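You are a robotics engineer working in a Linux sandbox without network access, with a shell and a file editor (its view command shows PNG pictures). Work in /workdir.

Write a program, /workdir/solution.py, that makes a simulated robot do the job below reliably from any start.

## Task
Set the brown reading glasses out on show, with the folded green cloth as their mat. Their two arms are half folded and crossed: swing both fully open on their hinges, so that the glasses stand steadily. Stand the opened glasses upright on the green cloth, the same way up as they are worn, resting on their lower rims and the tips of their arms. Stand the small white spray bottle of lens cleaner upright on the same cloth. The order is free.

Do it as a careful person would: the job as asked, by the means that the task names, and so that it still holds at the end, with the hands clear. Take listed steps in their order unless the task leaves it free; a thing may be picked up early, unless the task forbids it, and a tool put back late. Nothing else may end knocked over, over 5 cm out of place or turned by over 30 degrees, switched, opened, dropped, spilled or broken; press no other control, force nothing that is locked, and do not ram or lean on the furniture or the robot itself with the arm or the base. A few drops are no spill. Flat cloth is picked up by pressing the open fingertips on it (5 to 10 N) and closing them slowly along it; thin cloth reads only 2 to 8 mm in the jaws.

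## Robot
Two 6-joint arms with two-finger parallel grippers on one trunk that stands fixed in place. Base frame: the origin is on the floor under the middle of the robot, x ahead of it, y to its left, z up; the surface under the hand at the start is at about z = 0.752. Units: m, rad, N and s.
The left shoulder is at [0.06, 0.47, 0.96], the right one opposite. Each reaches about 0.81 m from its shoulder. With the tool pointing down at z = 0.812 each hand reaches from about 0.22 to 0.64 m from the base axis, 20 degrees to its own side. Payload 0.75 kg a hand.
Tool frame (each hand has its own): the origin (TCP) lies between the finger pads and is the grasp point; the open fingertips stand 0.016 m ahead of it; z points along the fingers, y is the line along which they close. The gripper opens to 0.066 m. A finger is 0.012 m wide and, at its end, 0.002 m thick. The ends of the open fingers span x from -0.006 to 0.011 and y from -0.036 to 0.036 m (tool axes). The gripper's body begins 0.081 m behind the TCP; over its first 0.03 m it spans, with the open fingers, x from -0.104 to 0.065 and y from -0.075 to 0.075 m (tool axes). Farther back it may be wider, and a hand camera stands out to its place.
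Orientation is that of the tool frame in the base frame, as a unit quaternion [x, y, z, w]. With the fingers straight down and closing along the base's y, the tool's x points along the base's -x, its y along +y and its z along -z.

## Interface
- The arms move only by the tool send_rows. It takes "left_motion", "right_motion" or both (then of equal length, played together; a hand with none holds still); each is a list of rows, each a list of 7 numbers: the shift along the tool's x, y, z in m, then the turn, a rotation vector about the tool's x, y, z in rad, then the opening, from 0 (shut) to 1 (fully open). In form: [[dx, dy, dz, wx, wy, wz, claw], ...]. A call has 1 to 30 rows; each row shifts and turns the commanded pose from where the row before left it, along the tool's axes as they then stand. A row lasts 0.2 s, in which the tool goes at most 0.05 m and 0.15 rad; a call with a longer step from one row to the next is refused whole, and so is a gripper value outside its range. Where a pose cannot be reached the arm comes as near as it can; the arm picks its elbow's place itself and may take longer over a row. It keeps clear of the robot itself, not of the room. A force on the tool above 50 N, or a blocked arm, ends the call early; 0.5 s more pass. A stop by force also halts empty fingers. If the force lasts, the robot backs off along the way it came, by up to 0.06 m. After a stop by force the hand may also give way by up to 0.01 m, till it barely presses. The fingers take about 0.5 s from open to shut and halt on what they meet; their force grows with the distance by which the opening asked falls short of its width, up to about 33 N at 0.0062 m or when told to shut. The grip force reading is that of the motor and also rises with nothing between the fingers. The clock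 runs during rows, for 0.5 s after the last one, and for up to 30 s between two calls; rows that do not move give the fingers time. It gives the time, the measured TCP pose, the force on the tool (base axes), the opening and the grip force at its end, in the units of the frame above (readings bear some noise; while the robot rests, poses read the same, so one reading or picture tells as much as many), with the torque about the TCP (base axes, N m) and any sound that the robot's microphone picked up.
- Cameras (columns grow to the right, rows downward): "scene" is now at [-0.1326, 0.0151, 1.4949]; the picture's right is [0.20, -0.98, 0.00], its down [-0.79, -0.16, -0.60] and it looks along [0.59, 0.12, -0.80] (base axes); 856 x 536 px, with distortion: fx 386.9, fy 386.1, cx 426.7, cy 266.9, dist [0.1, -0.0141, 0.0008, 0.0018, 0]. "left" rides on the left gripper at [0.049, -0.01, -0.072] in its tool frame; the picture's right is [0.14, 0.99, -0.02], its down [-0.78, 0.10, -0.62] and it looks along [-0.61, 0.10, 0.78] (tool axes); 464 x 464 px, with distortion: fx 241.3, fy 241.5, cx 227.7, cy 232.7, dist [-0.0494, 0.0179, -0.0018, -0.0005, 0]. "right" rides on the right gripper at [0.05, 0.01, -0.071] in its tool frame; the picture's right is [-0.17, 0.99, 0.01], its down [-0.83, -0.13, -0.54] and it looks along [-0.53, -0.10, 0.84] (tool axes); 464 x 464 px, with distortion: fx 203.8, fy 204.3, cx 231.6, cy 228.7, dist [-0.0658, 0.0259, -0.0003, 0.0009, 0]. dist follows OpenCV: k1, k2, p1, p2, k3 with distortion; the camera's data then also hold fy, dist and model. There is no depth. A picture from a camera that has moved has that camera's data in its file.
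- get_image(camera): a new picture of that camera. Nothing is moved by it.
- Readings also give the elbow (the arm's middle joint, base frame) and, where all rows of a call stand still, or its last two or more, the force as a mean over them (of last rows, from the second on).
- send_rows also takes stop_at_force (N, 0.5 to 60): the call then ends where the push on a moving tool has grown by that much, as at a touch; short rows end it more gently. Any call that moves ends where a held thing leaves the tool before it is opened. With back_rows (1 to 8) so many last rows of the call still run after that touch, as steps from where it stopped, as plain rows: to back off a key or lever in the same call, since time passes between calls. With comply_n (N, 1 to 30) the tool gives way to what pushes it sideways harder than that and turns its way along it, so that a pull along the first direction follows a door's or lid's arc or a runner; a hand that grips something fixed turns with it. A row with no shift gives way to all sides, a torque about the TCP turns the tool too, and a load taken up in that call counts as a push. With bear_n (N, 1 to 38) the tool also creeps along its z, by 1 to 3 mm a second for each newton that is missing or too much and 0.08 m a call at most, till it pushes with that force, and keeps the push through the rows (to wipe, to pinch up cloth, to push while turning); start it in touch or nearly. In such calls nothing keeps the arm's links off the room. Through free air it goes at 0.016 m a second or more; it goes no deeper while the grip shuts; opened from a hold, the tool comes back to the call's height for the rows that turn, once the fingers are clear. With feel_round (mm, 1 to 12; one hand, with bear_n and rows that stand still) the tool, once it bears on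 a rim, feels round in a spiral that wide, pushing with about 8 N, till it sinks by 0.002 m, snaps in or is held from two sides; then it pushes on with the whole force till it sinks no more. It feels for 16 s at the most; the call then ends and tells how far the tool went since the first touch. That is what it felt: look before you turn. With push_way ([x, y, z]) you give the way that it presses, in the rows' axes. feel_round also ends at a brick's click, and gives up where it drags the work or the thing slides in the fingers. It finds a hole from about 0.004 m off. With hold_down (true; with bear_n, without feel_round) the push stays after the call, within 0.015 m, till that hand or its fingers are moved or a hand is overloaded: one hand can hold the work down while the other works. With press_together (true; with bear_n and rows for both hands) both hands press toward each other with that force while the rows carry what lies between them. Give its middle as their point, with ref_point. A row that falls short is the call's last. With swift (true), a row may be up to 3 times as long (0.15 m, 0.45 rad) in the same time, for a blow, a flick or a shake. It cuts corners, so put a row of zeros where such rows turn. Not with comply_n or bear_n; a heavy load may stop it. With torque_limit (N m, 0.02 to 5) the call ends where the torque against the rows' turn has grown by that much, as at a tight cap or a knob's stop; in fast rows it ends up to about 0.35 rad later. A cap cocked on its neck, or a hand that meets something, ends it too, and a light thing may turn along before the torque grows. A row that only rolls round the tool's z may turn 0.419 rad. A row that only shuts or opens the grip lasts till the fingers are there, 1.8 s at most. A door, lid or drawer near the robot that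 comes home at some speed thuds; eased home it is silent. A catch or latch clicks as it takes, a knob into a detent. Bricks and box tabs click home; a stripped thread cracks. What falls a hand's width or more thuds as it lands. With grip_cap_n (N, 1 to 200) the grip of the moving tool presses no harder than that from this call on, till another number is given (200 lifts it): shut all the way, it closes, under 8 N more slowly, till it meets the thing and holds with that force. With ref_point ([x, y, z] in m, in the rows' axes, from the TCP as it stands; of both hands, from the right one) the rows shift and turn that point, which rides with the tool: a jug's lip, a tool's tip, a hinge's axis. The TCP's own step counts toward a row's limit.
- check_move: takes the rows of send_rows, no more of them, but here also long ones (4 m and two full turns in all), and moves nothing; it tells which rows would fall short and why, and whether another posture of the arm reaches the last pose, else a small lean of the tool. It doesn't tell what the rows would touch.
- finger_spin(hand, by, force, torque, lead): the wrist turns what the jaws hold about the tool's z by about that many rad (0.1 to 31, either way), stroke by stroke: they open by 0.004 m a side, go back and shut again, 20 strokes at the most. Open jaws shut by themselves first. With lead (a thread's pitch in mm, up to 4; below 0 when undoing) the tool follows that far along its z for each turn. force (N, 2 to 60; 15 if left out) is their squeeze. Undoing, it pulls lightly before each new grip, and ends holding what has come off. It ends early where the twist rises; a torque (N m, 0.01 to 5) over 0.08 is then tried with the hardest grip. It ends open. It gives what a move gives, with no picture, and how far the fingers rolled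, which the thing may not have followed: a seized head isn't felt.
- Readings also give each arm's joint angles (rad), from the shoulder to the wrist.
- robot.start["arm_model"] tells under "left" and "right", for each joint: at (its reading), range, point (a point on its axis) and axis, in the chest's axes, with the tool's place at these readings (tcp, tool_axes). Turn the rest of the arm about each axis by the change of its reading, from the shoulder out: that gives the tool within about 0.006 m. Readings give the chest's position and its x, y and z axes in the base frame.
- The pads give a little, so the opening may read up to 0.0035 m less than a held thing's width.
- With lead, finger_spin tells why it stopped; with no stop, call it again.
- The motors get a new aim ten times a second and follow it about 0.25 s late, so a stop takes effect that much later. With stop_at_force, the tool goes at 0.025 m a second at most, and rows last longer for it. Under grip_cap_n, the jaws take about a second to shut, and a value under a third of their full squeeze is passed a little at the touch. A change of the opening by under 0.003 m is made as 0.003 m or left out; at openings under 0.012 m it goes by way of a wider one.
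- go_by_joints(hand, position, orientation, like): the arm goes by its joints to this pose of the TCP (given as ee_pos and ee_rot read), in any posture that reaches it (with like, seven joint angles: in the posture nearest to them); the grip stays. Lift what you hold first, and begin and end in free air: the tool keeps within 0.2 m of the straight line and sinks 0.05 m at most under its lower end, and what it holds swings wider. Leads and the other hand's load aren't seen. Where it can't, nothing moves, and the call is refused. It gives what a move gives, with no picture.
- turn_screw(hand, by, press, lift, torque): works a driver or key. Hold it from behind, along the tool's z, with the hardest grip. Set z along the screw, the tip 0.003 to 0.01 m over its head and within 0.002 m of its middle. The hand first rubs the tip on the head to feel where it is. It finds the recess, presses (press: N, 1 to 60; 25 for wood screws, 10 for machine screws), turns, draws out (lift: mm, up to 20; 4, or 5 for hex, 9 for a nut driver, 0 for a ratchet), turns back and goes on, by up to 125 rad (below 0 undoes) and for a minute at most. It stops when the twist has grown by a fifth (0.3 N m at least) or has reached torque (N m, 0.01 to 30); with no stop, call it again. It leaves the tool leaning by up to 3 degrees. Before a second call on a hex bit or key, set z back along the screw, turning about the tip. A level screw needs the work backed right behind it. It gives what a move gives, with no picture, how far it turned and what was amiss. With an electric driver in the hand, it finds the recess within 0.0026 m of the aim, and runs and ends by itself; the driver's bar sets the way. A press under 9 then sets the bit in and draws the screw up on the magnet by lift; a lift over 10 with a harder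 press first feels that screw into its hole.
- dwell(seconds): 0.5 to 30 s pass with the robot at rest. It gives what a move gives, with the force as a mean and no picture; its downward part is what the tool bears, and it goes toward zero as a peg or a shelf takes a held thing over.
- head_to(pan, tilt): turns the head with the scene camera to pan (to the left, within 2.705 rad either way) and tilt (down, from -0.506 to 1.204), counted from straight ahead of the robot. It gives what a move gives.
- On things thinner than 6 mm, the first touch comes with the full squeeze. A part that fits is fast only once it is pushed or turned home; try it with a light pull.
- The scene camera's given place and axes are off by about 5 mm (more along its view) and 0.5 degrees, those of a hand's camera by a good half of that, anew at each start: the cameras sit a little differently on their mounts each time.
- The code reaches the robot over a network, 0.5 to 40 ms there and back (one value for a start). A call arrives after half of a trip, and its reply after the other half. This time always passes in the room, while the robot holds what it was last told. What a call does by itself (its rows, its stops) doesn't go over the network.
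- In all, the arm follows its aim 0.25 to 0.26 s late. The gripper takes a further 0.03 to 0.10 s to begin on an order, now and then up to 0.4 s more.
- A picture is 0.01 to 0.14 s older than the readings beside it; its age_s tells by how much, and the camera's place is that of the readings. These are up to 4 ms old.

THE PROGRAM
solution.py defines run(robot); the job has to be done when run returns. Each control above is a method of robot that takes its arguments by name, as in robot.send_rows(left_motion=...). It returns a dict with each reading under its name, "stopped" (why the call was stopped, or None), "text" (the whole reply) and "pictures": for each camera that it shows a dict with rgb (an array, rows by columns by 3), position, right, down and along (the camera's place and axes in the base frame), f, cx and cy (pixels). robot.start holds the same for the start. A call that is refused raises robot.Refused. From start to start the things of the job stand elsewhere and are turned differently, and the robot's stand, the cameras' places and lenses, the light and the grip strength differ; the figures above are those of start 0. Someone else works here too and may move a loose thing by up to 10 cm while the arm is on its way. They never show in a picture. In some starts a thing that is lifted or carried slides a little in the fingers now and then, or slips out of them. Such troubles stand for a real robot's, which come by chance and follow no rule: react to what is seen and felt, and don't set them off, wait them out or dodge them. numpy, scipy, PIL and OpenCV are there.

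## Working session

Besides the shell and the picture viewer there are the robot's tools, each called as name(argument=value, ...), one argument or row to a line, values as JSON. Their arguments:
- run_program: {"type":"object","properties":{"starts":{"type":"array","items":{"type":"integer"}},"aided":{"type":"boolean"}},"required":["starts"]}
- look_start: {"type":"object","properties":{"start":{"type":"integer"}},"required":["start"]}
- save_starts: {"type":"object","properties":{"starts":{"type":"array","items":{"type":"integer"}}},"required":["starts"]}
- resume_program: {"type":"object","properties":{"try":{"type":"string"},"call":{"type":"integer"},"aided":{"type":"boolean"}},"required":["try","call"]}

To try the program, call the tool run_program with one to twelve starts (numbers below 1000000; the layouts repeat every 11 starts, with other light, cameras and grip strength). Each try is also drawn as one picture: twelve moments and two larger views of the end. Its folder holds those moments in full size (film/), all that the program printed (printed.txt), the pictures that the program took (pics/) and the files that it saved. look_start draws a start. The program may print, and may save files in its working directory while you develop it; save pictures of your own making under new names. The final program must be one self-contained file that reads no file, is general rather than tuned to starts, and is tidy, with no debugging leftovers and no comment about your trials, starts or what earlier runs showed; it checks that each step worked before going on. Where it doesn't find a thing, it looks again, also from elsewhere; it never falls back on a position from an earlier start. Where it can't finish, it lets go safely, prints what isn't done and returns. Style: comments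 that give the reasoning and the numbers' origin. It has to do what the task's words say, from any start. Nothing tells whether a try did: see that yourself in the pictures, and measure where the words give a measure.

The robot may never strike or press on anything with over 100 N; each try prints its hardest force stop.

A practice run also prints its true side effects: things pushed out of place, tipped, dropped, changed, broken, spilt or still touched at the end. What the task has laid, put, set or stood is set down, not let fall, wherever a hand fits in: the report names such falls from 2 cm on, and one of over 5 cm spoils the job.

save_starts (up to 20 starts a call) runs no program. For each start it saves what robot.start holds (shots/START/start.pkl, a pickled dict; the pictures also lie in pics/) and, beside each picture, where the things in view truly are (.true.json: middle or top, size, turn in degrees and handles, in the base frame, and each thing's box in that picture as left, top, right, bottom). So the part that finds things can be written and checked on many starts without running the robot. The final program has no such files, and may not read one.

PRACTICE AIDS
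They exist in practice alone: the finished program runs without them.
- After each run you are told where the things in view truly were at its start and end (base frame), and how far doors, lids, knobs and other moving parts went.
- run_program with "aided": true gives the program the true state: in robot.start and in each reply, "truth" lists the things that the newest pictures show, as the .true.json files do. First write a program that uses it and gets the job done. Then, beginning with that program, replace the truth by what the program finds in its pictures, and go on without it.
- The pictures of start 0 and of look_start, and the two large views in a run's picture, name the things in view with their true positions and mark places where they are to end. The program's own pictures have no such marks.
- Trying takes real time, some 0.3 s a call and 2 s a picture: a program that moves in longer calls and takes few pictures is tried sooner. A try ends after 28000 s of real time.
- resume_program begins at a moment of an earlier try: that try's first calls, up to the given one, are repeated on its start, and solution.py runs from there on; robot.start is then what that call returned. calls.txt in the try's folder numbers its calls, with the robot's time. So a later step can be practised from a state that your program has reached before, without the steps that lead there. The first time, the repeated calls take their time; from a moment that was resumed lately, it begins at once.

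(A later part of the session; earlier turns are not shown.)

```bash
cd /workdir; python3 -c "
import importlib
for m in ['cv2','scipy','numpy','torch','sklearn','matplotlib','numba','mujoco','skimage']:
    try: print(m, importlib.import_module(m).__version__)
    except Exception as e: print(m,'no')
"; which gcc g++; free -g | head -2
mkdir -p dev; cat > dev/lib0.py <<'EOF'
import time, pickle
import numpy as np, cv2
from scipy.spatial.transform import Rotation as Rot
def unit(v):
    v=np.asarray(v,float); return v/np.linalg.norm(v)
def frame(z,y):
    z=unit(z); y=unit(np.asarray(y,float)-np.dot(y,z)*z); return np.column_stack([np.cross(y,z),y,z])
SH={'left':np.array([.06,.47,.96]),'right':np.array([.06,-.47,.96])}
class Bot:
    def __init__(s,robot):
        s.r=robot; s.last=robot.start; s.log=[]; s.truth={}
        s.cmd={h:s.pose(h) for h in SH}; s.claw={h:min(1,robot.start[h+'_finger_gap']/.0659) for h in SH}
        s.note(robot.start)
    def note(s,rep):
        t=rep.get('truth')
        if t:
            for x in (t['things'] if isinstance(t,dict) else t): s.truth[x['name']]=x
    def pose(s,h):
        return np.array(s.last[h+'_ee_pos']),Rot.from_quat(s.last[h+'_ee_rot']).as_matrix()
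    def rows(s,h,p,R,n,claw):
        p0,R0=s.cmd[h]; w=Rot.from_matrix(R0.T@R).as_rotvec()/n; d=(np.asarray(p)-p0)/n; out=[]
        for i in range(n):
            Ri=R0@Rot.from_rotvec(w*i).as_matrix(); out.append([*map(float,Ri.T@d),*map(float,w),float(claw)])
        return out
    def move(s,h,p=None,R=None,claw=None,v=.04,w=.14,hold=0,**kw):
        p0,R0=s.cmd[h]; p=p0 if p is None else np.asarray(p,float); R=R0 if R is None else R
        claw=s.claw[h] if claw is None else claw
        n=int(max(1,np.ceil(np.linalg.norm(p-p0)/v),np.ceil(Rot.from_matrix(R0.T@R).magnitude()/w)))
        rows=s.rows(h,p,R,n,claw)+[[0,0,0,0,0,0,claw]]*hold
        for i in range(0,len(rows),30):
            t=time.time(); s.last=s.r.send_rows(**{h+'_motion':rows[i:i+30]},**kw); s.note(s.last)
            if s.last['stopped']: print('STOP',s.last['stopped']); break
        s.cmd[h]=(p,R); s.claw[h]=claw
        q,Q=s.pose(h)
        print(f"{h} t={s.last['time_s']:.1f} rt={time.time()-t:.1f} cmd",p.round(3),'err',((q-p)*1e3).round(1),np.degrees(Rot.from_matrix(Q@R.T).as_rotvec()).round(1),'F',s.last[h+'_wrist_force'],'gap',s.last[h+'_finger_gap'],s.last[h+'_grasp_force'])
        return s.last
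    def snap(s,cam,tag=''):
        t=time.time(); rep=s.r.get_image(camera=cam); s.note(rep)
        pic=dict(rep['pictures'][cam]); 
        s.log.append(dict(cam=cam,tag=tag,pic=pic,truth=dict(s.truth),read={k:v for k,v in s.last.items() if k not in('pictures','text','truth')}))
        return pic
    def save(s):
        pickle.dump(s.log,open('log.pkl','wb'))
EOF
cat dev/lib0.py - > solution.py <<'EOF'
def run(robot):
    b=Bot(robot)
    import os; print(os.getcwd())
    g=np.array(b.truth['reading glasses']['centre']); c=np.array(b.truth['folded cleaning cloth']['centre'])
    mid=(np.array(b.truth['reading glasses left temple']['centre'])+np.array(b.truth['reading glasses right temple']['centre'])+g)/3
    r=b.move('left',[.3,.4,1.06]); print(r['text'], list(r.keys()), list(r['pictures'].keys()) if r.get('pictures') else None)
    b.move('left'); b.move('left')
    b.move('right',[.3,-.4,1.06])
    t=time.time(); r=robot.get_image(camera='scene'); print(time.time()-t, r['text'], list(r.keys()))
    b.snap('scene')
    h='right'; rad=mid-SH[h]; rad[2]=0; rad=unit(rad); tan=np.array([-rad[1],rad[0],0])
    for tilt,roll,d in [(15,0,.16),(15,0,.10),(15,0,.05),(15,-60,.05),(15,-120,.06),(15,-170,.06),(15,-60,.06),(15,60,.06),(15,120,.06),(40,0,.09),(55,0,.08)]:
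        a=np.radians(tilt); z=rad*np.sin(a)-np.array([0,0,1])*np.cos(a)
        R=frame(z,tan)@Rot.from_rotvec([0,0,np.radians(roll)]).as_matrix()
        b.move(h,mid-z*d+[0,0,.015],R); print(b.last[h+'_joint angles']); b.snap(h)
    b.snap('scene')
    b.move('right',[.3,-.4,1.06],frame([0,0,-1],[0,1,0]))
    h='left'; rad=c-SH[h]; rad[2]=0; rad=unit(rad); tan=np.array([-rad[1],rad[0],0])
    for tilt,roll,d,cl in [(-20,0,.12,1),(0,0,.06,.5),(0,90,.06,0),(30,0,.07,0)]:
        a=np.radians(tilt); z=rad*np.sin(a)-np.array([0,0,1])*np.cos(a)
        R=frame(z,tan)@Rot.from_rotvec([0,0,np.radians(roll)]).as_matrix()
        b.move(h,c-z*d+[0,0,.015],R,claw=cl,hold=2); b.snap(h)
    print(robot.check_move(left_motion=[[0,0,.6,0,0,0,1]]))
    b.save()
EOF
```

```text
cv2 4.12.0
scipy 1.16.1
numpy 2.3.5
torch no
sklearn no
matplotlib no
numba no
mujoco 3.10.0
skimage no
               total        used        free      shared  buff/cache   available
Mem:               3           0           3           0           0           3
which: no gcc in (/usr/local/sbin:/usr/local/bin:/usr/sbin:/usr/bin:/sbin:/bin)
which: no g++ in (/usr/local/sbin:/usr/local/bin:/usr/sbin:/usr/bin:/sbin:/bin)
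```

run_program(
  starts=[1],
  aided=true,
)

```text
start 1: the program ran to its end; ended at 42 s after 39 calls; force stops 0; side effects: none; picture: runs/002_start1/film.png
truly, at the start (base frame, m): reading glasses left temple middle [0.476, -0.118, 0.814], turned to 33.6 degrees (shut 84.0, open 0.0); reading glasses right temple middle [0.483, -0.151, 0.814], turned to 40.9 degrees (shut 88.0, open 0.0); reading glasses middle [0.554, -0.14, 0.816], turned 89.0 degrees; folded cleaning cloth middle [0.39, 0.196, 0.801]; spray bottle middle [0.594, 0.129, 0.836], turned -115.0 degrees; spray cap middle [0.594, 0.129, 0.895], turned -115.0 degrees; spray pump middle [0.594, 0.129, 0.844], turned -115.0 degrees; cleaner lid middle [0.609, -0.429, 0.889], turned to -0.0 degrees (shut 0.0, open 98.0); cleaner start button middle [0.546, -0.494, 0.879], slid to -0.0 (shut 0.0, open 0.002)
truly, at the end (base frame, m): reading glasses left temple middle [0.476, -0.118, 0.814], turned to 33.6 degrees (shut 84.0, open 0.0); reading glasses right temple middle [0.483, -0.151, 0.814], turned to 40.9 degrees (shut 88.0, open 0.0); reading glasses middle [0.554, -0.14, 0.816], turned 89.0 degrees; folded cleaning cloth middle [0.39, 0.196, 0.801]; spray bottle middle [0.594, 0.129, 0.836], turned -115.0 degrees; lens brush middle [0.659, -0.195, 0.799], turned -18.0 degrees; spray pump middle [0.594, 0.129, 0.844], turned -115.0 degrees; spray cap middle [0.594, 0.129, 0.895], turned -115.0 degrees; ultrasonic cleaner middle [0.598, -0.43, 0.835], turned -89.0 degrees; cleaner lid middle [0.609, -0.429, 0.889], turned to -0.0 degrees (shut 0.0, open 98.0); cleaner start button middle [0.546, -0.494, 0.879], slid to -0.0 (shut 0.0, open 0.002); blue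 glasses case middle [0.717, 0.234, 0.803], turned -97.0 degrees; grey sunglasses middle [0.724, 0.232, 0.809], turned -98.0 degrees; blue glasses case lid middle [0.772, 0.227, 0.842], turned to 100.0 degrees (shut 0.0, open 100.0)
truly, parts that move: reading glasses left temple turns from 84 (shut) to 0 (open) degrees: 33.6 at the start, 33.6 to 33.6 on the way, 33.6 at the end; reading glasses right temple turns from 88 (shut) to 0 (open) degrees: 40.9 at the start, 40.9 to 40.9 on the way, 40.9 at the end; cleaner lid turns from 0 (shut) to 98 (open) degrees: -0 at the start, -0 to -0 on the way, -0 at the end; cleaner start button slides from 0 (shut) to 2 (open) mm: -0 at the start, -0 to -0 on the way, -0 at the end; thumb stick turns from 0 (shut) to 20 (open) degrees: 0 at the start, 0 to 0 on the way, 0 at the end; blue glasses case lid turns from 0 (shut) to 100 (open) degrees: 100 at the start, 100 to 100 on the way, 100 at the end; spray button slides from 0 (shut) to 4 (open) mm: -0 at the start, -0 to -0 on the way, -0 at the end; grey sunglasses left temple turns from 84 (shut) to 0 (open) degrees: 83.5 at the start, 83.5 to 83.5 on the way, 83.5 at the end
, 'truth': [{'name': 'reading glasses left temple', 'centre': [0.476, -0.118, 0.814], 'handles': [[0.47, -0.121, 0.819]], 'moves': 'turns', 'axis': [-0.04, 0.0, 1.0], 'pivot': [0.55, -0.069, 0.825], 'now': 33.6, 'shut_open': [84.0, 0.0]}, {'name': 'reading glasses right temple', 'centre': [0.483, -0.151, 0.814], 'handles': [[0.477, -0.147, 0.82]], 'moves': 'turns', 'axis': [0.04, 0.0, -1.0], 'pivot': [0.548, -0.212, 0.825], 'now': 40.9, 'shut_open': [88.0, 0.0]}, {'name': 'reading glasses', 'centre': [0.554, -0.14, 0.816], 'size': [0.15, 0.015, 0.048], 'yaw': 89.0, 'tilt': 2, 'foot_top_z': [0.792,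 0.84]}, {'name': 'folded cleaning cloth', 'centre': [0.39, 0.196, 0.801], 'corners': [[0.478, 0.117, 0.797], [0.459, 0.292, 0.796], [0.303, 0.276, 0.805], [0.322, 0.101, 0.805]], 'top_z': 0.812}, {'name': 'spray bottle', 'centre': [0.594, 0.129, 0.836], 'size': [0.034, 0.034, 0.087], 'yaw': -115.0, 'tilt': 0, 'foot_top_z': [0.792, 0.88]}, {'name': 'lens brush', 'centre': [0.659, -0.195, 0.799], 'size': [0.134, 0.015, 0.013], 'yaw': -18.0, 'tilt': 0, 'foot_top_z': [0.792, 0.805], 'handles': [[0.642, -0.189, 0.799]]}, {'name': 'spray pump', 'centre': [0.594, 0.129, 0.844], 'size': [0.025, 0.024, 0.09], 'yaw': -115.0, 'tilt': 0, 'foot_top_z': [0.799, 0.889]}, {'name': 'spray cap', 'centre': [0.594, 0.129, 0.895], 'size': [0.02, 0.019, 0.025], 'yaw': -115.0, 'tilt': 0, 'foot_top_z': [0.883, 0.908]}, {'name': 'ultrasonic cleaner', 'centre': [0.598, -0.43, 0.835], 'size': [0.216, 0.132, 0.086], 'yaw': -89.0, 'tilt': 0, 'foot_top_z': [0.792, 0.879]}, {'name': 'cleaner lid', 'centre': [0.609, -0.429, 0.889], 'handles': [[0.557, -0.431, 0.889]], 'moves': 'turns', 'axis': [-0.02, 1.0, 0.0], 'pivot': [0.66, -0.428, 0.882], 'now': -0.0, 'shut_open': [0.0, 98.0]}, {'name': 'cleaner start button', 'centre': [0.546, -0.494, 0.879], 'handles': [[0.546, -0.494, 0.881]], 'moves': 'slides', 'axis': [0.0, 0.0, -1.0], 'now': -0.0, 'shut_open': [0.0, 0.002]}, {'name': 'blue glasses case', 'centre': [0.717, 0.234, 0.803], 'size': [0.177, 0.064, 0.021], 'yaw': -97.0, 'tilt': 0, 'foot_top_z': [0.792, 0.813]}, {'name': 'grey sunglasses', 'centre': [0.724, 0.232, 0.809], 'size': [0.168, 0.02, 0.045], 'yaw': -98.0, 'tilt': 62, 'foot_top_z': [0.785, 0.834]}, {'name': 'blue glasses case lid', 'centre': [0.772, 0.227, 0.842], 'handles': [[0.766, 0.228, 0.878]], 'moves': 'turns', 'axis': [0.12, 0.99,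 0.0], 'pivot': [0.75, 0.23, 0.813], 'now': 100.0, 'shut_open': [0.0, 100.0]}], 'pictures': {}}
```

```bash
cd /workdir; ls runs/002_start1 runs/002_start1/pics | head -40 | tr '\n' ' '; cut -c1-330 runs/002_start1/printed.txt
```

```text
runs/002_start1: calls.txt film film.png log.pkl pics printed.txt solution.py  runs/002_start1/pics: 000_left.json 000_left.png 000_right.json 000_right.png 000_scene.json 000_scene.png 006_scene.json 006_scene.png 007_scene.json 007_scene.png 009_right.json 009_right.png 011_right.json 011_right.png 013_right.json 013_right.png 016_right.json 016_right.png 018_right.json 018_right.png 020_right.json 020_right.png 023_right.json 023_right.png 025_right.json 025_right.png 028_right.json 028_right.png 030_right.json 030_right.png /workdir/runs/002_start1
left t=2.1 rt=1.5 cmd [0.3  0.4  1.06] err [ 3.5 -0.9 -1.2] [-0.7  0.  -0.1] F [12.7, -4.9, 4.3] gap 0.0659 0.0
time_s: 2.1
left_ee_pos: [0.3035, 0.3991, 1.0588]
left_ee_rot: [0.001, 1.0, 0.0, -0.004]
left_wrist_force: [12.7, -4.9, 4.3]
left_ft_torque: [-0.01, -0.39, 0.03]
left_finger_gap: 0.0659
left_grasp_force: 0.0
left_joint angles: [0.283, -0.342, 0.0, 1.927, 0.002, 1.566, 0.279]
left_elbow: [0.017, 0.482, 1.2628]
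right_ee_pos: [0.3031, -0.1825, 1.094]
right_ee_rot: [-0.001, 1.0, -0.004, -0.005]
right_wrist_force: [-0.4, -0.2, -0.7]
right_ft_torque: [0.01, -0.12, -0.03]
right_finger_gap: 0.0659
right_grasp_force: 0.0
right_joint angles: [0.867, 0.073, 0.0, 1.367, 0.003, 1.714, 0.866]
right_elbow: [0.1131, -0.408, 1.2549]
left joints allow a turn about the tool's z of: [3.316, -2.793]
chest position: [-0.0, 0.0, 0.9602]
chest axes: [[1.0, 0.0, 0.0], [0.0, 1.0, 0.0], [0.0, 0.0, 1.0]]
head pan, tilt: [-0.066, 0.99] ['stopped', 'text', 'time_s', 'left_ee_pos', 'left_ee_rot', 'left_wrist_force', 'left_ft_torque', 'left_finger_gap', 'left_grasp_force', 'left_joint angles', 'left_elbow', 'right_ee_pos', 'right_ee_rot', 'right_wrist_force', 'right_ft_torque', 'right_finger_gap', 'right_grasp_force', 'right_joint a
left t=2.9 rt=0.5 cmd [0.3  0.4  1.06] err [ 3.3  0.1 -1.5] [-0.7  0.1  0. ] F [11.8, -4.2, 4.4] gap 0.0659 0.0
left t=3.6 rt=0.5 cmd [0.3  0.4  1.06] err [ 3.3  0.1 -1.5] [-0.7  0.1  0. ] F [13.1, -4.5, 5.5] gap 0.0659 0.1
right t=5.4 rt=1.2 cmd [ 0.3  -0.4   1.06] err [ 2.2  2.2 -2.4] [0.3 1.  0.1] F [12.6, 5.1, 6.2] gap 0.0659 0.2
1.223921298980713 taken ['stopped', 'text', 'taken', 'truth', 'pictures']
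right t=7.6 rt=1.4 cmd [ 0.471 -0.161  0.984] err [-2.5 -4.1  2.2] [ 0.1  0.5 -0.4] F [-13.7, -10.8, -3.7] gap 0.0659 0.0
[0.639, 0.363, 0.0, 1.339, 0.005, 1.185, 0.002]
right t=8.6 rt=0.6 cmd [ 0.484 -0.152  0.926] err [ 1.1 -0.3  8.1] [ 0.5 -0.2 -0.3] F [1.8, 0.2, 4.9] gap 0.0659 0.0
[0.641, 0.461, 0.0, 1.363, 0.009, 1.047, -0.002]
right t=9.5 rt=0.6 cmd [ 0.494 -0.144  0.878] err [1.4 0.3 6.9] [ 0.5  0.  -0.3] F [-0.7, -1.0, 5.5] gap 0.0659 0.0
[0.641, 0.562, 0.0, 1.365, 0.009, 0.948, -0.003]
right t=11.7 rt=1.4 cmd [ 0.494 -0.144  0.878] err [1.7 0.9 4.8] [ 0.5 -0.2 -0.6] F [3.0, 1.3, 5.2] gap 0.0659 0.1
[0.642, 0.565, 0.0, 1.367, 0.003, 0.942, -1.04]
right t=13.9 rt=1.4 cmd [ 0.492 -0.146  0.888] err [-0.4  0.4 -7.6] [-0.2  0.9 -0.1] F [1.5, 1.3, -2.1] gap 0.0659 0.1
[0.642, 0.565, 0.0, 1.374, 0.007, 0.955, -2.096]
right t=16.0 rt=1.2 cmd [ 0.492 -0.146  0.888] err [-1.   0.3 -8.2] [-0.1  1.  -0.2] F [0.5, 1.7, -2.0] gap 0.0659 0.0
[0.642, 0.565, 0.0, 1.374, 0.009, 0.955, -2.969]
right t=19.6 rt=2.2 cmd [ 0.492 -0.146  0.888] err [-1.2 -0.2 -8.7] [-0.4  0.9  0.4] F [6.2, 4.2, -1.7] gap 0.0659 0.1
[0.642, 0.565, 0.0, 1.375, 0.007, 0.956, -1.058]
right t=23.1 rt=2.1 cmd [ 0.492 -0.146  0.888] err [-0.8 -0.1 -8.6] [-0.4  0.8  0.5] F [3.9, 2.1, -1.2] gap 0.0659 0.2
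[0.642, 0.565, 0.0, 1.375, 0.007, 0.955, 1.035]
right t=25.3 rt=1.2 cmd [ 0.492 -0.146  0.888] err [-0.9 -0.5 -8.5] [-0.5  0.8  0.2] F [5.5, 4.0, -1.3] gap 0.0659 0.0
[0.642, 0.565, 0.0, 1.375, 0.005, 0.955, 2.086]
right t=29.1 rt=3.0 cmd [ 0.458 -0.171  0.899] err [ -0.8   1.2 -12.5] [-0.9  1.6 -0.1] F [12.3, 11.0, -4.7] gap 0.0659 0.1
[0.648, 0.283, 0.0, 1.967, 0.002, 0.225, 0.002]
right t=30.1 rt=0.6 cmd [ 0.452 -0.176  0.876] err [1.6 3.  6.7] [0.3 0.2 0.2] F [0.9, 2.9, 6.8] gap 0.0659 0.1
[0.644, 0.286, 0.0, 2.18, -0.023, -0.286, 0.024]
right t=31.3 rt=0.8 cmd [ 0.3  -0.4   1.06] err [ 129.2  191.4 -165. ] [ 15.4 -43.9  28.9] F [11.5, 9.0, -7.8] gap 0.0659 0.1
left t=33.9 rt=1.5 cmd [0.422 0.17  0.929] err [-0.7  0.1  2. ] [-0.5 -0.1  0.2] F [-21.6, 18.6, -4.4] gap 0.0659 0.1
left t=35.4 rt=1.0 cmd [0.39  0.196 0.876] err [-0.7  0.5 -9.8] [0.6 1.  0.2] F [15.2, -11.1, -2.7] gap 0.0331 0.0
left t=38.8 rt=2.3 cmd [0.39  0.196 0.876] err [-0.7 -0.1 -8.5] [0.3 0.9 0.4] F [14.5, -12.0, -2.8] gap 0.0 26.3
left t=42.2 rt=2.1 cmd [0.363 0.218 0.877] err [ 0.2 -0.1 -4.6] [ 0.2  0.7 -0. ] F [13.2, -9.7, -4.5] gap 0.0 26.0
{'stopped': None, 'text': 'left hand would fall short: row 1 (row 1: joint 2 at its end (1 is at the shoulder); short by 0.256 m and 0.0 rad; no clear posture reaches the last pose from here)', 'left hand would fall short': 'row 1 (row 1: joint 2 at its end (1 is at the shoulder); short by 0.256 m and 0.0 rad; no clear posture r
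```

```bash
cd /workdir; cat > dev/mont.py <<'EOF'
import sys
from PIL import Image, ImageDraw
def mont(files,out,cols=4,size=464):
    ims=[Image.open(f).convert('RGB') if isinstance(f,str) else Image.fromarray(f) for f in files]
    w=size; h=int(size*ims[0].height/ims[0].width)
    W=Image.new('RGB',(w*cols,h*((len(ims)+cols-1)//cols)))
    for i,(im,f) in enumerate(zip(ims,files)):
        im=im.resize((w,h),Image.LANCZOS)
        if isinstance(f,str): ImageDraw.Draw(im).text((3,3),f.split('/')[-1][:-4],fill=(255,255,0))
        W.paste(im,((i%cols)*w,(i//cols)*h))
    W.save(out)
if __name__=='__main__': mont(sys.argv[4:],sys.argv[1],int(sys.argv[2]),int(sys.argv[3]))
EOF
python3 dev/mont.py v/a.png 4 464 runs/002_start1/pics/0{09,11,13,16,18,23,25,30}_right.png $(ls runs/002_start1/pics/*left.png | tail -4); sed -n 28,36p runs/002_start1/calls.txt | cut -c1-250
```

```text
28 30.1 s get_image
29 30.1 s get_image
30 31.3 s send_rows
31 33.9 s send_rows
32 33.9 s get_image
33 35.4 s send_rows
34 35.5 s get_image
35 38.8 s send_rows
36 38.8 s get_image
```

View /workdir/v/a.png

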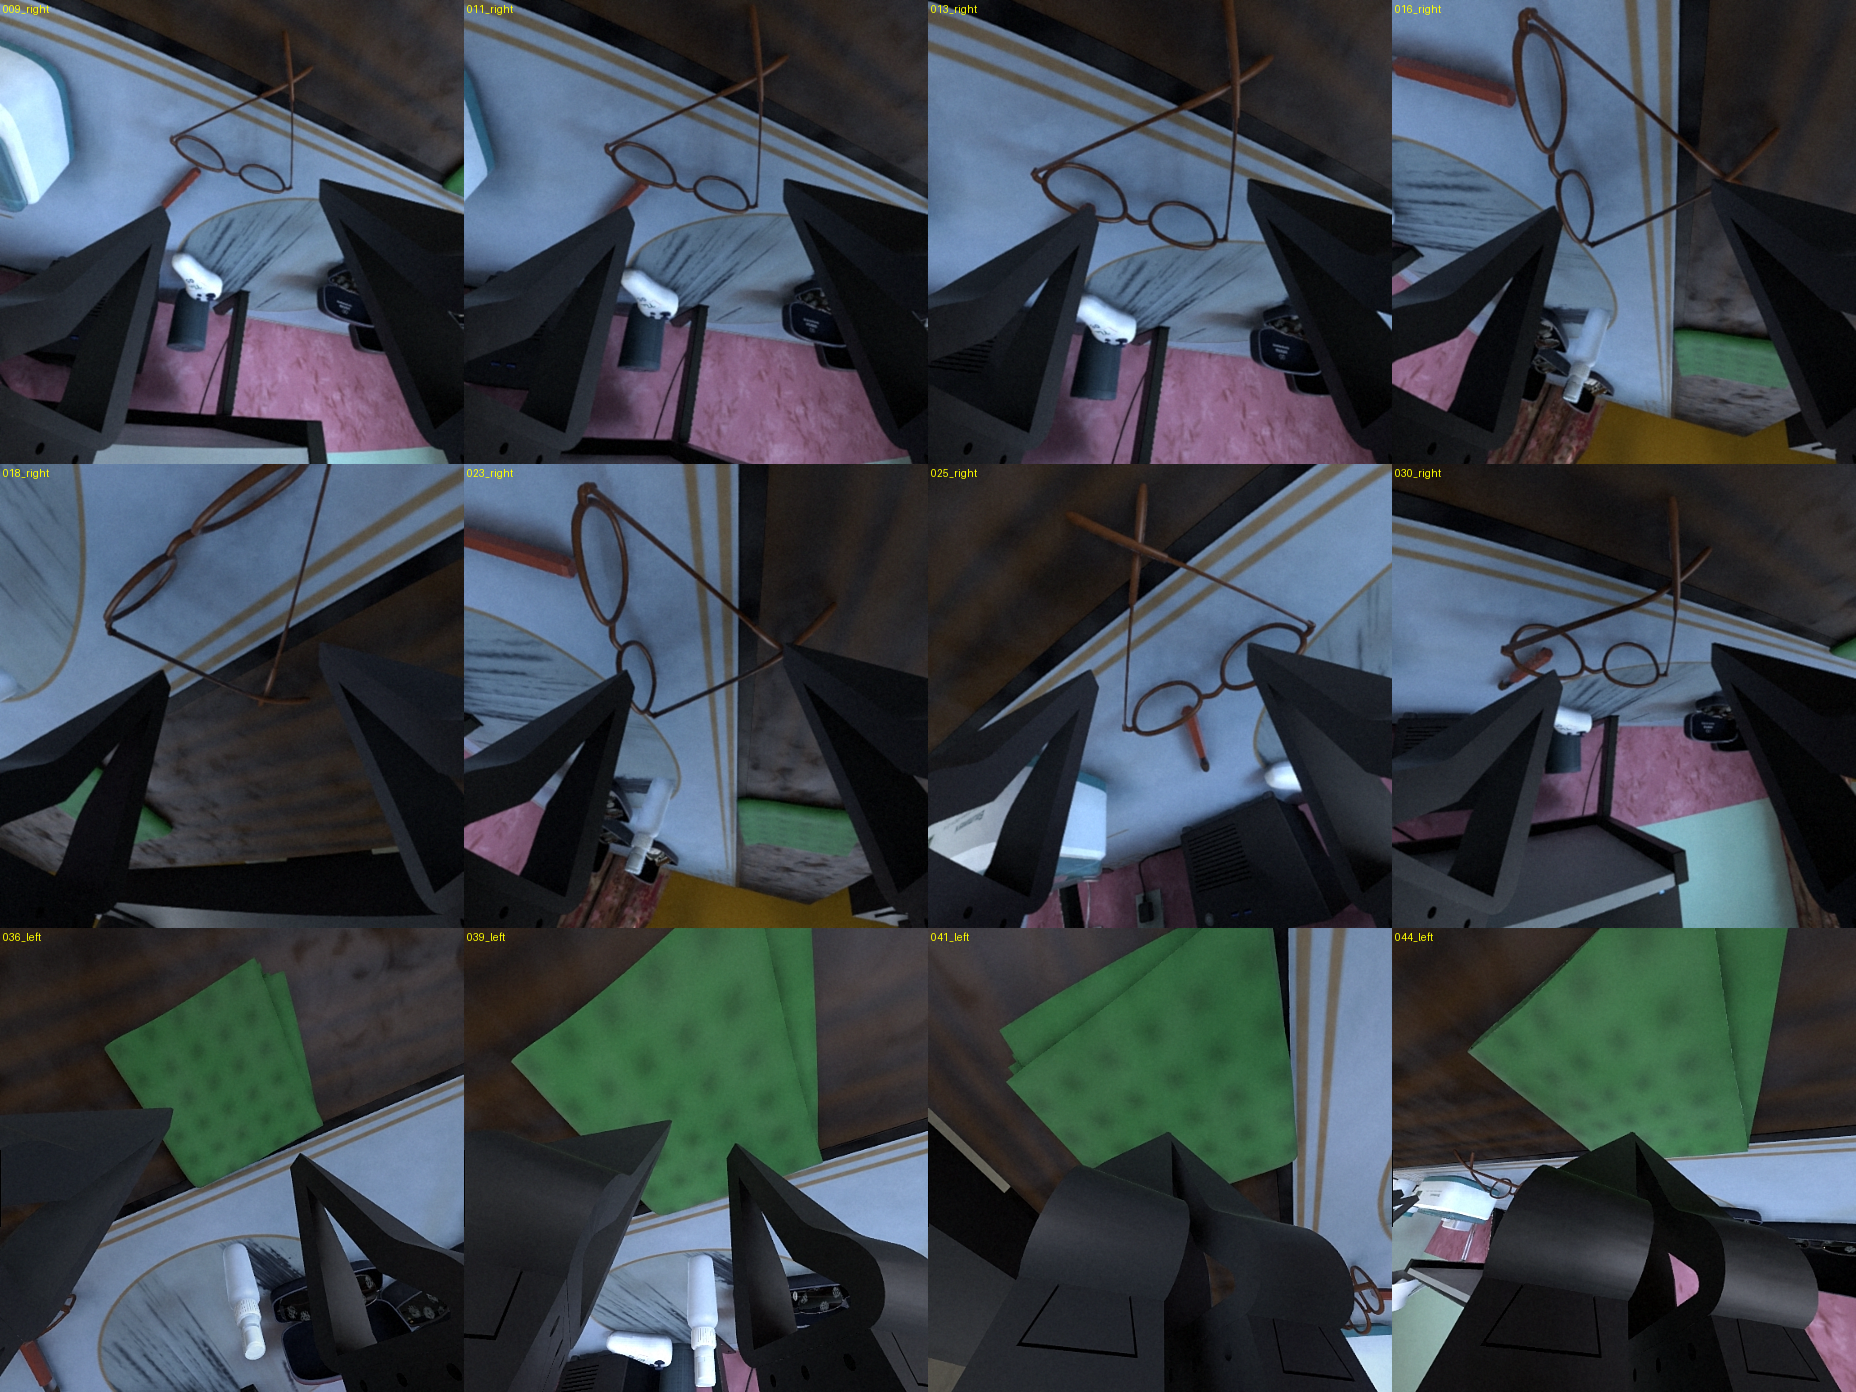

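```bash
cd /workdir; python3 -c "
from PIL import Image
import numpy as np
W=Image.new('RGB',(1500,900))
for i,(f,b) in enumerate([('013',(90,0,390,300)),('023',(90,0,390,300))]):
    im=Image.open(f'runs/002_start1/pics/{f}_right.png').crop(b).resize((750,750),Image.BICUBIC)
    im=Image.fromarray((255*(np.array(im)/255.)**.6).astype('uint8'))
    W.paste(im,(i*750,0))
W.crop((0,0,1500,750)).save('v/a.png')"
```

```text
(no output)
```

View /workdir/v/a.png

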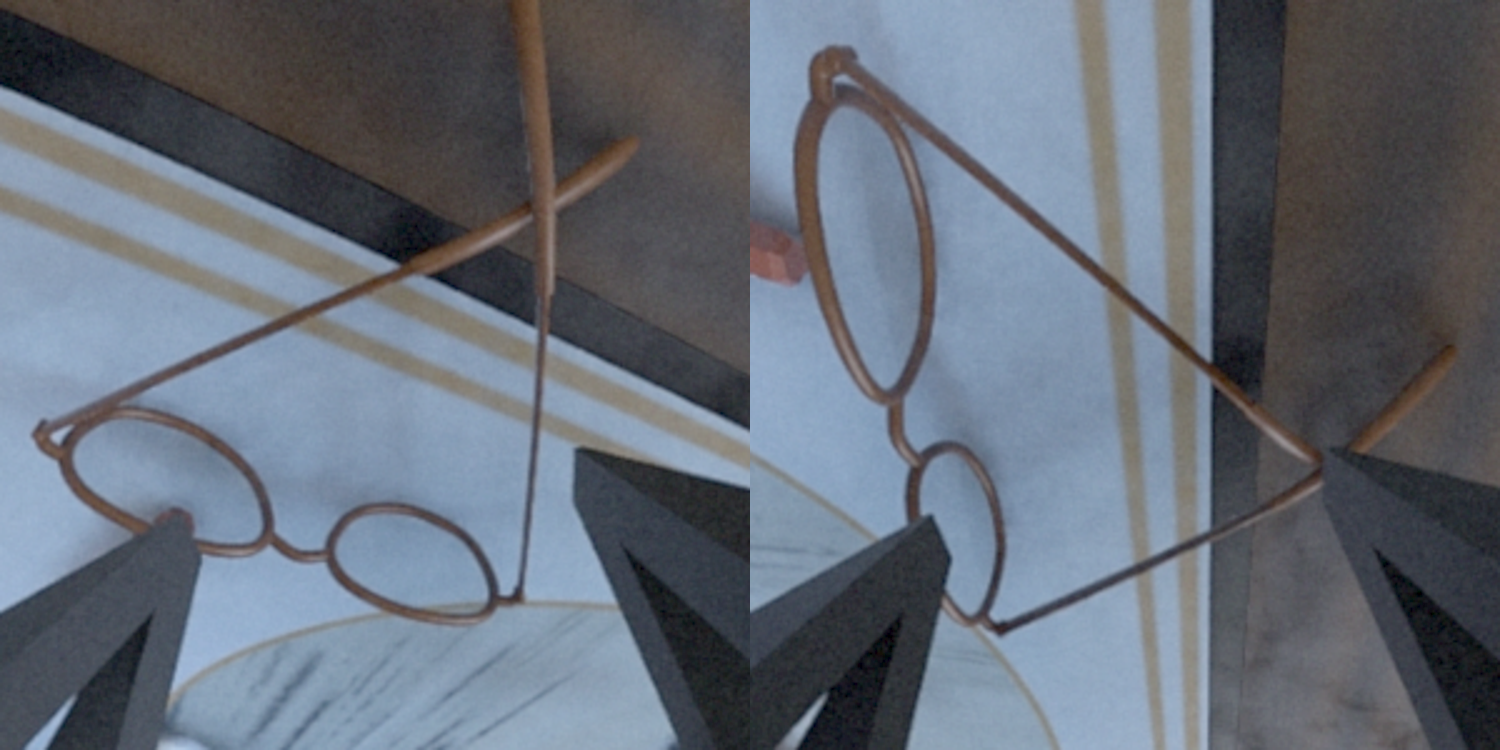

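```bash
cd /workdir; cat > dev/shape.py <<'EOF'
import pickle,sys,numpy as np,cv2
from scipy.spatial.transform import Rotation as Rot
from scipy.optimize import least_squares
from scipy.ndimage import map_coordinates, gaussian_filter
from scipy.interpolate import CubicSpline
sys.path.insert(0,'dev'); from mont import mont
np.set_printoptions(precision=4,suppress=True,linewidth=160)
def proj(pic,P,C,R):
    X=(P-C)@R; x=X[:,0]/X[:,2]; y=X[:,1]/X[:,2]; k1,k2,p1,p2,_=pic['dist']; r=x*x+y*y; s=1+k1*r+k2*r*r
    return np.c_[pic['f']*(x*s+2*p1*x*y+p2*(r+2*x*x))+pic['cx'],pic['fy']*(y*s+p1*(r+2*y*y)+2*p2*x*y)+pic['cy']]
S0=np.array([.255,-.065,.19,.155,-.06,.1,0, 0,0,0,0, .03,.035,-.075,0,  0,0,0,0,0, -.005,-.03,-.1,-.21,1.12,0])
def model(s,al,ar):
    cx,cz,a,b,y0,yx,yz,c2,s2,c3,s3,bz,bh,by,byh=s[:15]
    t=np.linspace(0,2*np.pi,32,endpoint=False); r=1+s2*np.sin(2*t)+c3*np.cos(3*t)+s3*np.sin(3*t)+c2*np.cos(4*t)
    x=a*r*np.cos(t); z=b*r*np.sin(t)
    rim=np.c_[cx+x,y0+yx*x+yz*z,cz+z]
    u=np.linspace(-1,1,7); br=np.c_[u*.05,by+byh*(1-u*u),bz+bh*.5*(1-u*u)]
    k=np.array([0,.4,.62,.76,.88,1]); q=np.linspace(.04,.985,36)
    tm=np.c_[CubicSpline(k,np.r_[0,s[15:20]],bc_type='natural')(q),q*s[24],CubicSpline(k,np.r_[0,s[25],s[20:24]],bc_type='natural')(q)]
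    m=np.array([-1,1,1]); out=[rim,rim*m,br]
    for an,mm in((al,1),(ar,m)):
        out.append((tm@Rot.from_rotvec([0,0,an]).as_matrix().T+[.5,0,0])*mm)
    return out
def gpose(T):
    l,r=T['reading glasses left temple'],T['reading glasses right temple']
    a,b=np.array(l['pivot']),np.array(r['pivot']); D=np.linalg.norm(a-b); X=(a-b)/D; Z=np.array(l['axis']); Z=Z-X*(Z@X); Z/=np.linalg.norm(Z)
    return (a+b)/2,np.c_[X,np.cross(Z,X),Z],D,np.radians(l['now']),np.radians(r['now'])
def feat(rgb):
    f=rgb.astype(np.float32); L=np.log(f+12)
    return gaussian_filter(L[...,0]-L[...,1]-.12*L[...,1],1.0)
if __name__=='__main__':
    log=[e for e in pickle.load(open('runs/002_start1/log.pkl','rb')) if e['cam']=='right']
    o,G,D,al,ar=gpose(log[0]['truth'])
    F=[feat(e['pic']['rgb']) for e in log]
    def cam(e,d):
        p=e['pic']; R=np.c_[p['right'],p['down'],p['along']]; tcp=np.array(e['read']['right_ee_pos']); Q=Rot.from_rotvec(d[3:]).as_matrix()
        return tcp+d[:3]+Q@(p['position']-tcp),Q@R
    def world(s): return [o+D*c@G.T for c in model(s,al,ar)]
    s=S0.copy(); d=np.zeros((len(log),6)); rng=np.random.default_rng(0)
    for i,e in enumerate(log):
        P=np.vstack(world(s)); top=np.clip(F[i]-cv2.morphologyEx(F[i],cv2.MORPH_OPEN,np.ones((13,13))),0,.3)
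        mu=d[i-1].copy() if i else np.zeros(6); sd=np.r_[[.006]*3,[.04]*3]
        for sg in [5,5,4,4,3,3,2,2,2,1.5]:
            B=gaussian_filter(top,sg); X=mu+sd*rng.normal(size=(500,6))
            sc=np.array([map_coordinates(B,proj(e['pic'],P,*cam(e,x))[:,::-1].T,order=1).sum() for x in X]); E=X[np.argsort(-sc)[:20]]; mu=E.mean(0); sd=E.std(0)*1.1
        d[i]=mu
    for it,rad in enumerate([10,8,6,5,4,4,3,3]):
        obs=[]
        for i,e in enumerate(log):
            uv=[proj(e['pic'],c,*cam(e,d[i])) for c in world(s)]; tg=np.vstack([np.gradient(u,axis=0) for u in uv]); uv=np.vstack(uv)
            n=np.c_[-tg[:,1],tg[:,0]]; n/=np.linalg.norm(n,axis=1)[:,None]; k=np.arange(-rad,rad+.1,.25)
            dist=np.linalg.norm(np.vstack(world(s))-cam(e,d[i])[0],axis=1); w=(1.5+.0028*e['pic']['f']/dist)[:,None]
            sm=lambda off: map_coordinates(F[i],(uv[:,None]+n[:,None]*(k[None]+off)[...,None])[...,::-1].transpose(2,0,1),order=1,cval=np.nan)
            c,l,r=sm(0*w),sm(w),sm(-w); v=np.nan_to_num(c-(l+r)/2-.3*abs(l-r),nan=-1); j=v.argmax(1); m=v.max(1)
            obs.append((uv+n*k[j][:,None],n,np.clip(m/.2,0,1)*(m>.06)*(j>0)*(j<len(k)-1)))
        def res(x):
            ss=x[:len(s)]; dd=x[len(s):].reshape(-1,6); P=np.vstack(world(ss))
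            return np.concatenate([((proj(e['pic'],P,*cam(e,dd[i]))-obs[i][0])*obs[i][1]).sum(1)*obs[i][2] for i,e in enumerate(log)]+[(ss-S0)/.1,(dd/np.r_[[.02]*3,[.1]*3]).ravel(),[(P[:64,2].min()-.0017-.792)/.0003,(P[:64,2].max()+.0017-.840)/.0003]])
        r=least_squares(res,np.r_[s,d.ravel()],loss='soft_l1',f_scale=.7,max_nfev=12,x_scale='jac'); s=r.x[:len(s)]; d=r.x[len(s):].reshape(-1,6); print(it,r.cost)
    print(repr(s)); ims=[]
    for i,e in enumerate(log):
        Rt=Rot.from_quat(e['read']['right_ee_rot']).as_matrix()
        print((d[i,:3]*1e3).round(1),np.degrees(d[i,3:]).round(1),'tool',(Rt.T@d[i,:3]*1e3).round(1),np.degrees(Rt.T@d[i,3:]).round(1))
        im=cv2.resize((255*(e['pic']['rgb']/255.)**.7).astype('uint8'),None,fx=2,fy=2)
        for u in proj(e['pic'],np.vstack(world(s)),*cam(e,d[i])): cv2.circle(im,tuple(int(a) for a in np.round(u*2+.5)),2,(0,255,0),-1)
        ims.append(im[:700,100:800])
    mont([ims[i] for i in (0,2,3,5,8,10)],'v/a.png',3,500); np.save('dev/shape.npy',s)
EOF
time python3 dev/shape.py
```

```text
0 496.2569570006496
1 247.09543192017057
2 180.58958027450566
3 156.84738194809003
4 150.30786718268735
5 149.37561407206252
6 131.51266196800287
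7 126.33012686619337
array([ 0.2689, -0.0597,  0.1984,  0.1585, -0.0569,  0.0845,  0.0164, -0.0178, -0.0312, -0.0093,  0.0405, -0.0007,  0.0261, -0.074 , -0.0057,  0.0003, -0.0034,
       -0.0109, -0.0196, -0.0359, -0.0206, -0.0529, -0.1342, -0.2385,  1.0474, -0.0111])
[ 4.8 -4.1 -7.3] [-3.6 -1.1 -1.4] tool [ 0.4 -6.2  7.4] [3.8 1.2 0.5]
[ 3.8 -2.  -6.6] [-3.9 -1.4 -1. ] tool [-0.  -3.9  6.8] [ 4.1  1.2 -0.1]
[ 3.9 -2.5 -6.9] [-3.5 -1.3 -0.6] tool [ 0.2 -4.3  7.1] [ 3.6  1.  -0.4]
[ 4.3  0.7 -6. ] [-3.8 -1.2 -0.8] tool [ 0.7 -2.9  6.9] [ 0.8  3.9 -0.2]
[ 2.8  2.2 -6.9] [-3.3 -0.9 -0.4] tool [ 0.9 -1.5  7.5] [-2.7  2.1 -0.4]
[ 0.3  2.1 -7.5] [-3.8 -0.8 -0.3] tool [-0.6 -1.3  7.6] [-3.7 -1.  -0.5]
[ 4.4  0.6 -6.4] [-3.8 -1.2 -0.4] tool [ 0.8 -3.   7.2] [ 0.7  3.9 -0.5]
[ 1.4 -3.4 -8.2] [-3.7 -1.3 -0.2] tool [-1.6 -4.3  7.7] [ 2.9 -2.6 -0.7]
[-0.5 -1.1 -8.4] [-4.  -1.  -0.4] tool [-2.1 -2.4  7.9] [-0.5 -4.1 -0.6]
[ 0.9  5.  -9. ] [-2.4 -0.3  0.7] tool [2.6 3.4 9.4] [ 1.2  1.2 -1.9]
[-1.7 10.9 -8.9] [-1.6  0.5  1.9] tool [4.3 9.6 9.4] [-1.1  1.4 -1.8]
real	0m8.065s
user	0m12.157s
sys	0m0.144s
```

View /workdir/v/a.png

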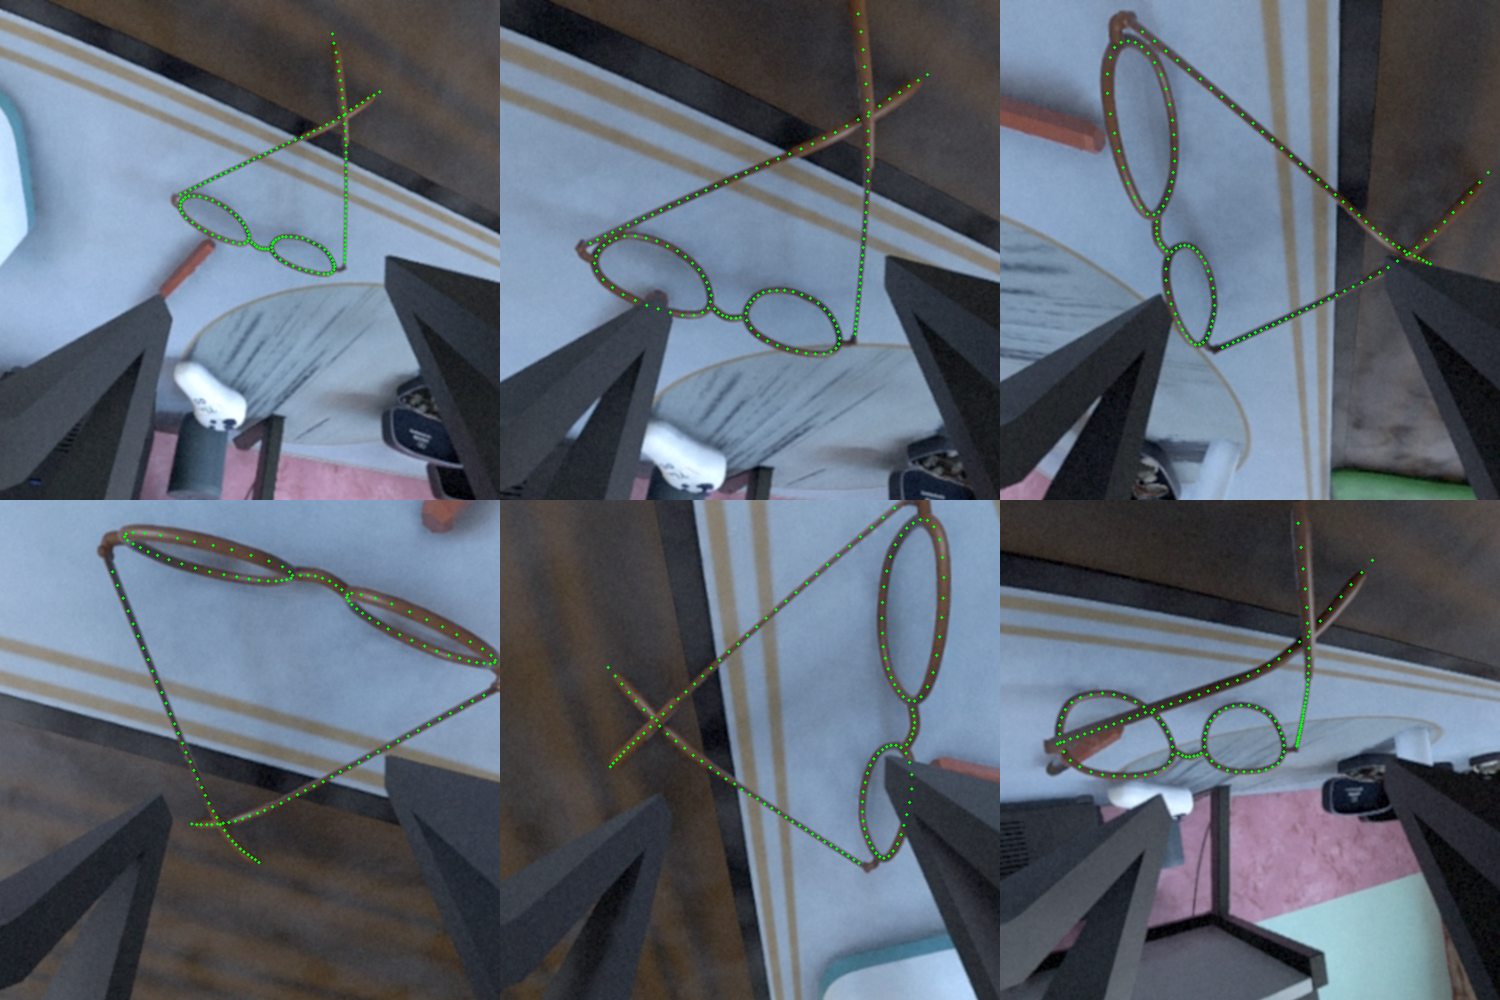

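```bash
cd /workdir; cat > dev/kin0.py <<'EOF'
import numpy as np
from scipy.spatial.transform import Rotation as Rot
SIDE={'left':-1,'right':1}
SH={'left':np.array([.06,.47,.96]),'right':np.array([.06,-.47,.96])}
UP,FORE,HAND,BEND=.3058,.3,.1998,.1959
def Rz(a): c,s=np.cos(a),np.sin(a); return np.array([[c,-s,0],[s,c,0],[0,0,1]])
def Ry(a): c,s=np.cos(a),np.sin(a); return np.array([[c,0,s],[0,1,0],[-s,0,c]])
def fk(h,q):
    s=SIDE[h]; A=Rz(s*q[0]); e=SH[h]+A@Ry(q[1]+BEND)[:,2]*UP; F=A@Ry(q[1]+q[2]); w=e+F[:,2]*FORE
    R=F@Rz(s*q[3])@Ry(q[4])@Rz(s*q[5]); return w+R[:,2]*HAND,R
def q6(j): return np.delete(np.array(j,float),2)
EOF
cat >> dev/shape.py <<'EOF'
    pickle.dump([(e['read'],d[i]) for i,e in enumerate(log)],open('dev/err1.pkl','wb'))
EOF
python3 dev/shape.py >/dev/null; cat > dev/t1.py <<'EOF'
import sys,pickle; sys.path.insert(0,'dev')
from kin0 import *
from scipy.optimize import least_squares
np.set_printoptions(precision=1,suppress=True,linewidth=160)
E=pickle.load(open('dev/err1.pkl','rb'))
for e in pickle.load(open('runs/002_start1/log.pkl','rb'))[-5::2]:
  for h in SH:
    r=e['read']; p,R=fk(h,q6(r[h+'_joint angles'])); print(h,r[h+'_joint angles'],(p-r[h+'_ee_pos'])*1e3,np.degrees((Rot.from_matrix(R)*Rot.from_quat(r[h+'_ee_rot']).inv()).as_rotvec()))
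def res(x):
    o=[]
    for r,d in E:
        q=q6(r['right_joint angles']); p,R=fk('right',q); p2,R2=fk('right',q+x[:6]); p2=p2+R2@x[6:9]; R2=R2@Rot.from_rotvec(x[9:12]).as_matrix()
        o+=[(p2-p-d[:3])*1e3,np.degrees(Rot.from_matrix(R2@R.T).as_rotvec()-d[3:])*3]
    return np.r_[np.concatenate(o),x[:6]/.05,x[6:9]/.003,x[9:]/.006]
r=least_squares(res,np.zeros(12)); print(np.degrees(r.x[:6]),r.x[6:9]*1e3,np.degrees(r.x[9:])); print(r.fun[:66].reshape(-1,6)/[1,1,1,3,3,3])
EOF
python3 dev/t1.py
```

```text
left [0.278, -0.344, 0.0, 1.929, 0.003, 1.566, 0.278] [-0.1 -0.2 -0.1] [-0. -0.  0.]
right [0.644, 0.286, 0.0, 2.18, -0.023, -0.286, 0.024] [ 0.1 -0.2  0.2] [-0.  -0.1 -0. ]
left [0.691, 0.398, 0.0, 1.688, 0.003, 1.077, 0.0] [ 0.1  0.4 -0.3] [0.1 0.  0. ]
right [0.621, 0.136, 0.0, 2.236, 0.454, -0.037, -0.372] [ 0.3 -0.6 -0.1] [-0.2 -0.1 -0.1]
left [0.689, 0.072, 0.0, 2.269, 0.019, 0.29, -0.017] [ 0.1  0.4 -0.3] [-0.   0.1  0.1]
right [0.621, 0.136, 0.0, 2.236, 0.454, -0.037, -0.372] [ 0.3 -0.5 -0.1] [-0.2 -0.1 -0.1]
[ 1.2  1.5 -1.5 -4.4  1.6  3.2] [-0.2 -2.8  1.5] [ 0.3 -0.1  0. ]
[[ 0.9  0.   1.3 -0.3 -0.2 -0.1]
 [ 0.9 -1.2 -0.2  0.2  0.2  0.1]
 [-0.2 -0.1 -0.6 -0.1  0.2  0.1]
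 [ 0.2 -0.6 -0.9  0.4  0.   0.4]
 [-0.1 -0.1 -0.2  0.1 -0.   0.1]
 [ 0.1 -0.2 -0.2  0.4  0.1 -0. ]
 [ 0.2 -0.7 -0.5  0.4  0.1  0.1]
 [-0.3  0.1  0.2 -0.1  0.4 -0.2]
 [-0.2  0.   0.3  0.3  0.4 -0. ]
 [ 0.   0.5  1.3  0.2  0.3  0.5]
 [-1.1  1.3  0.1  0.4  0.3  0.6]]
```

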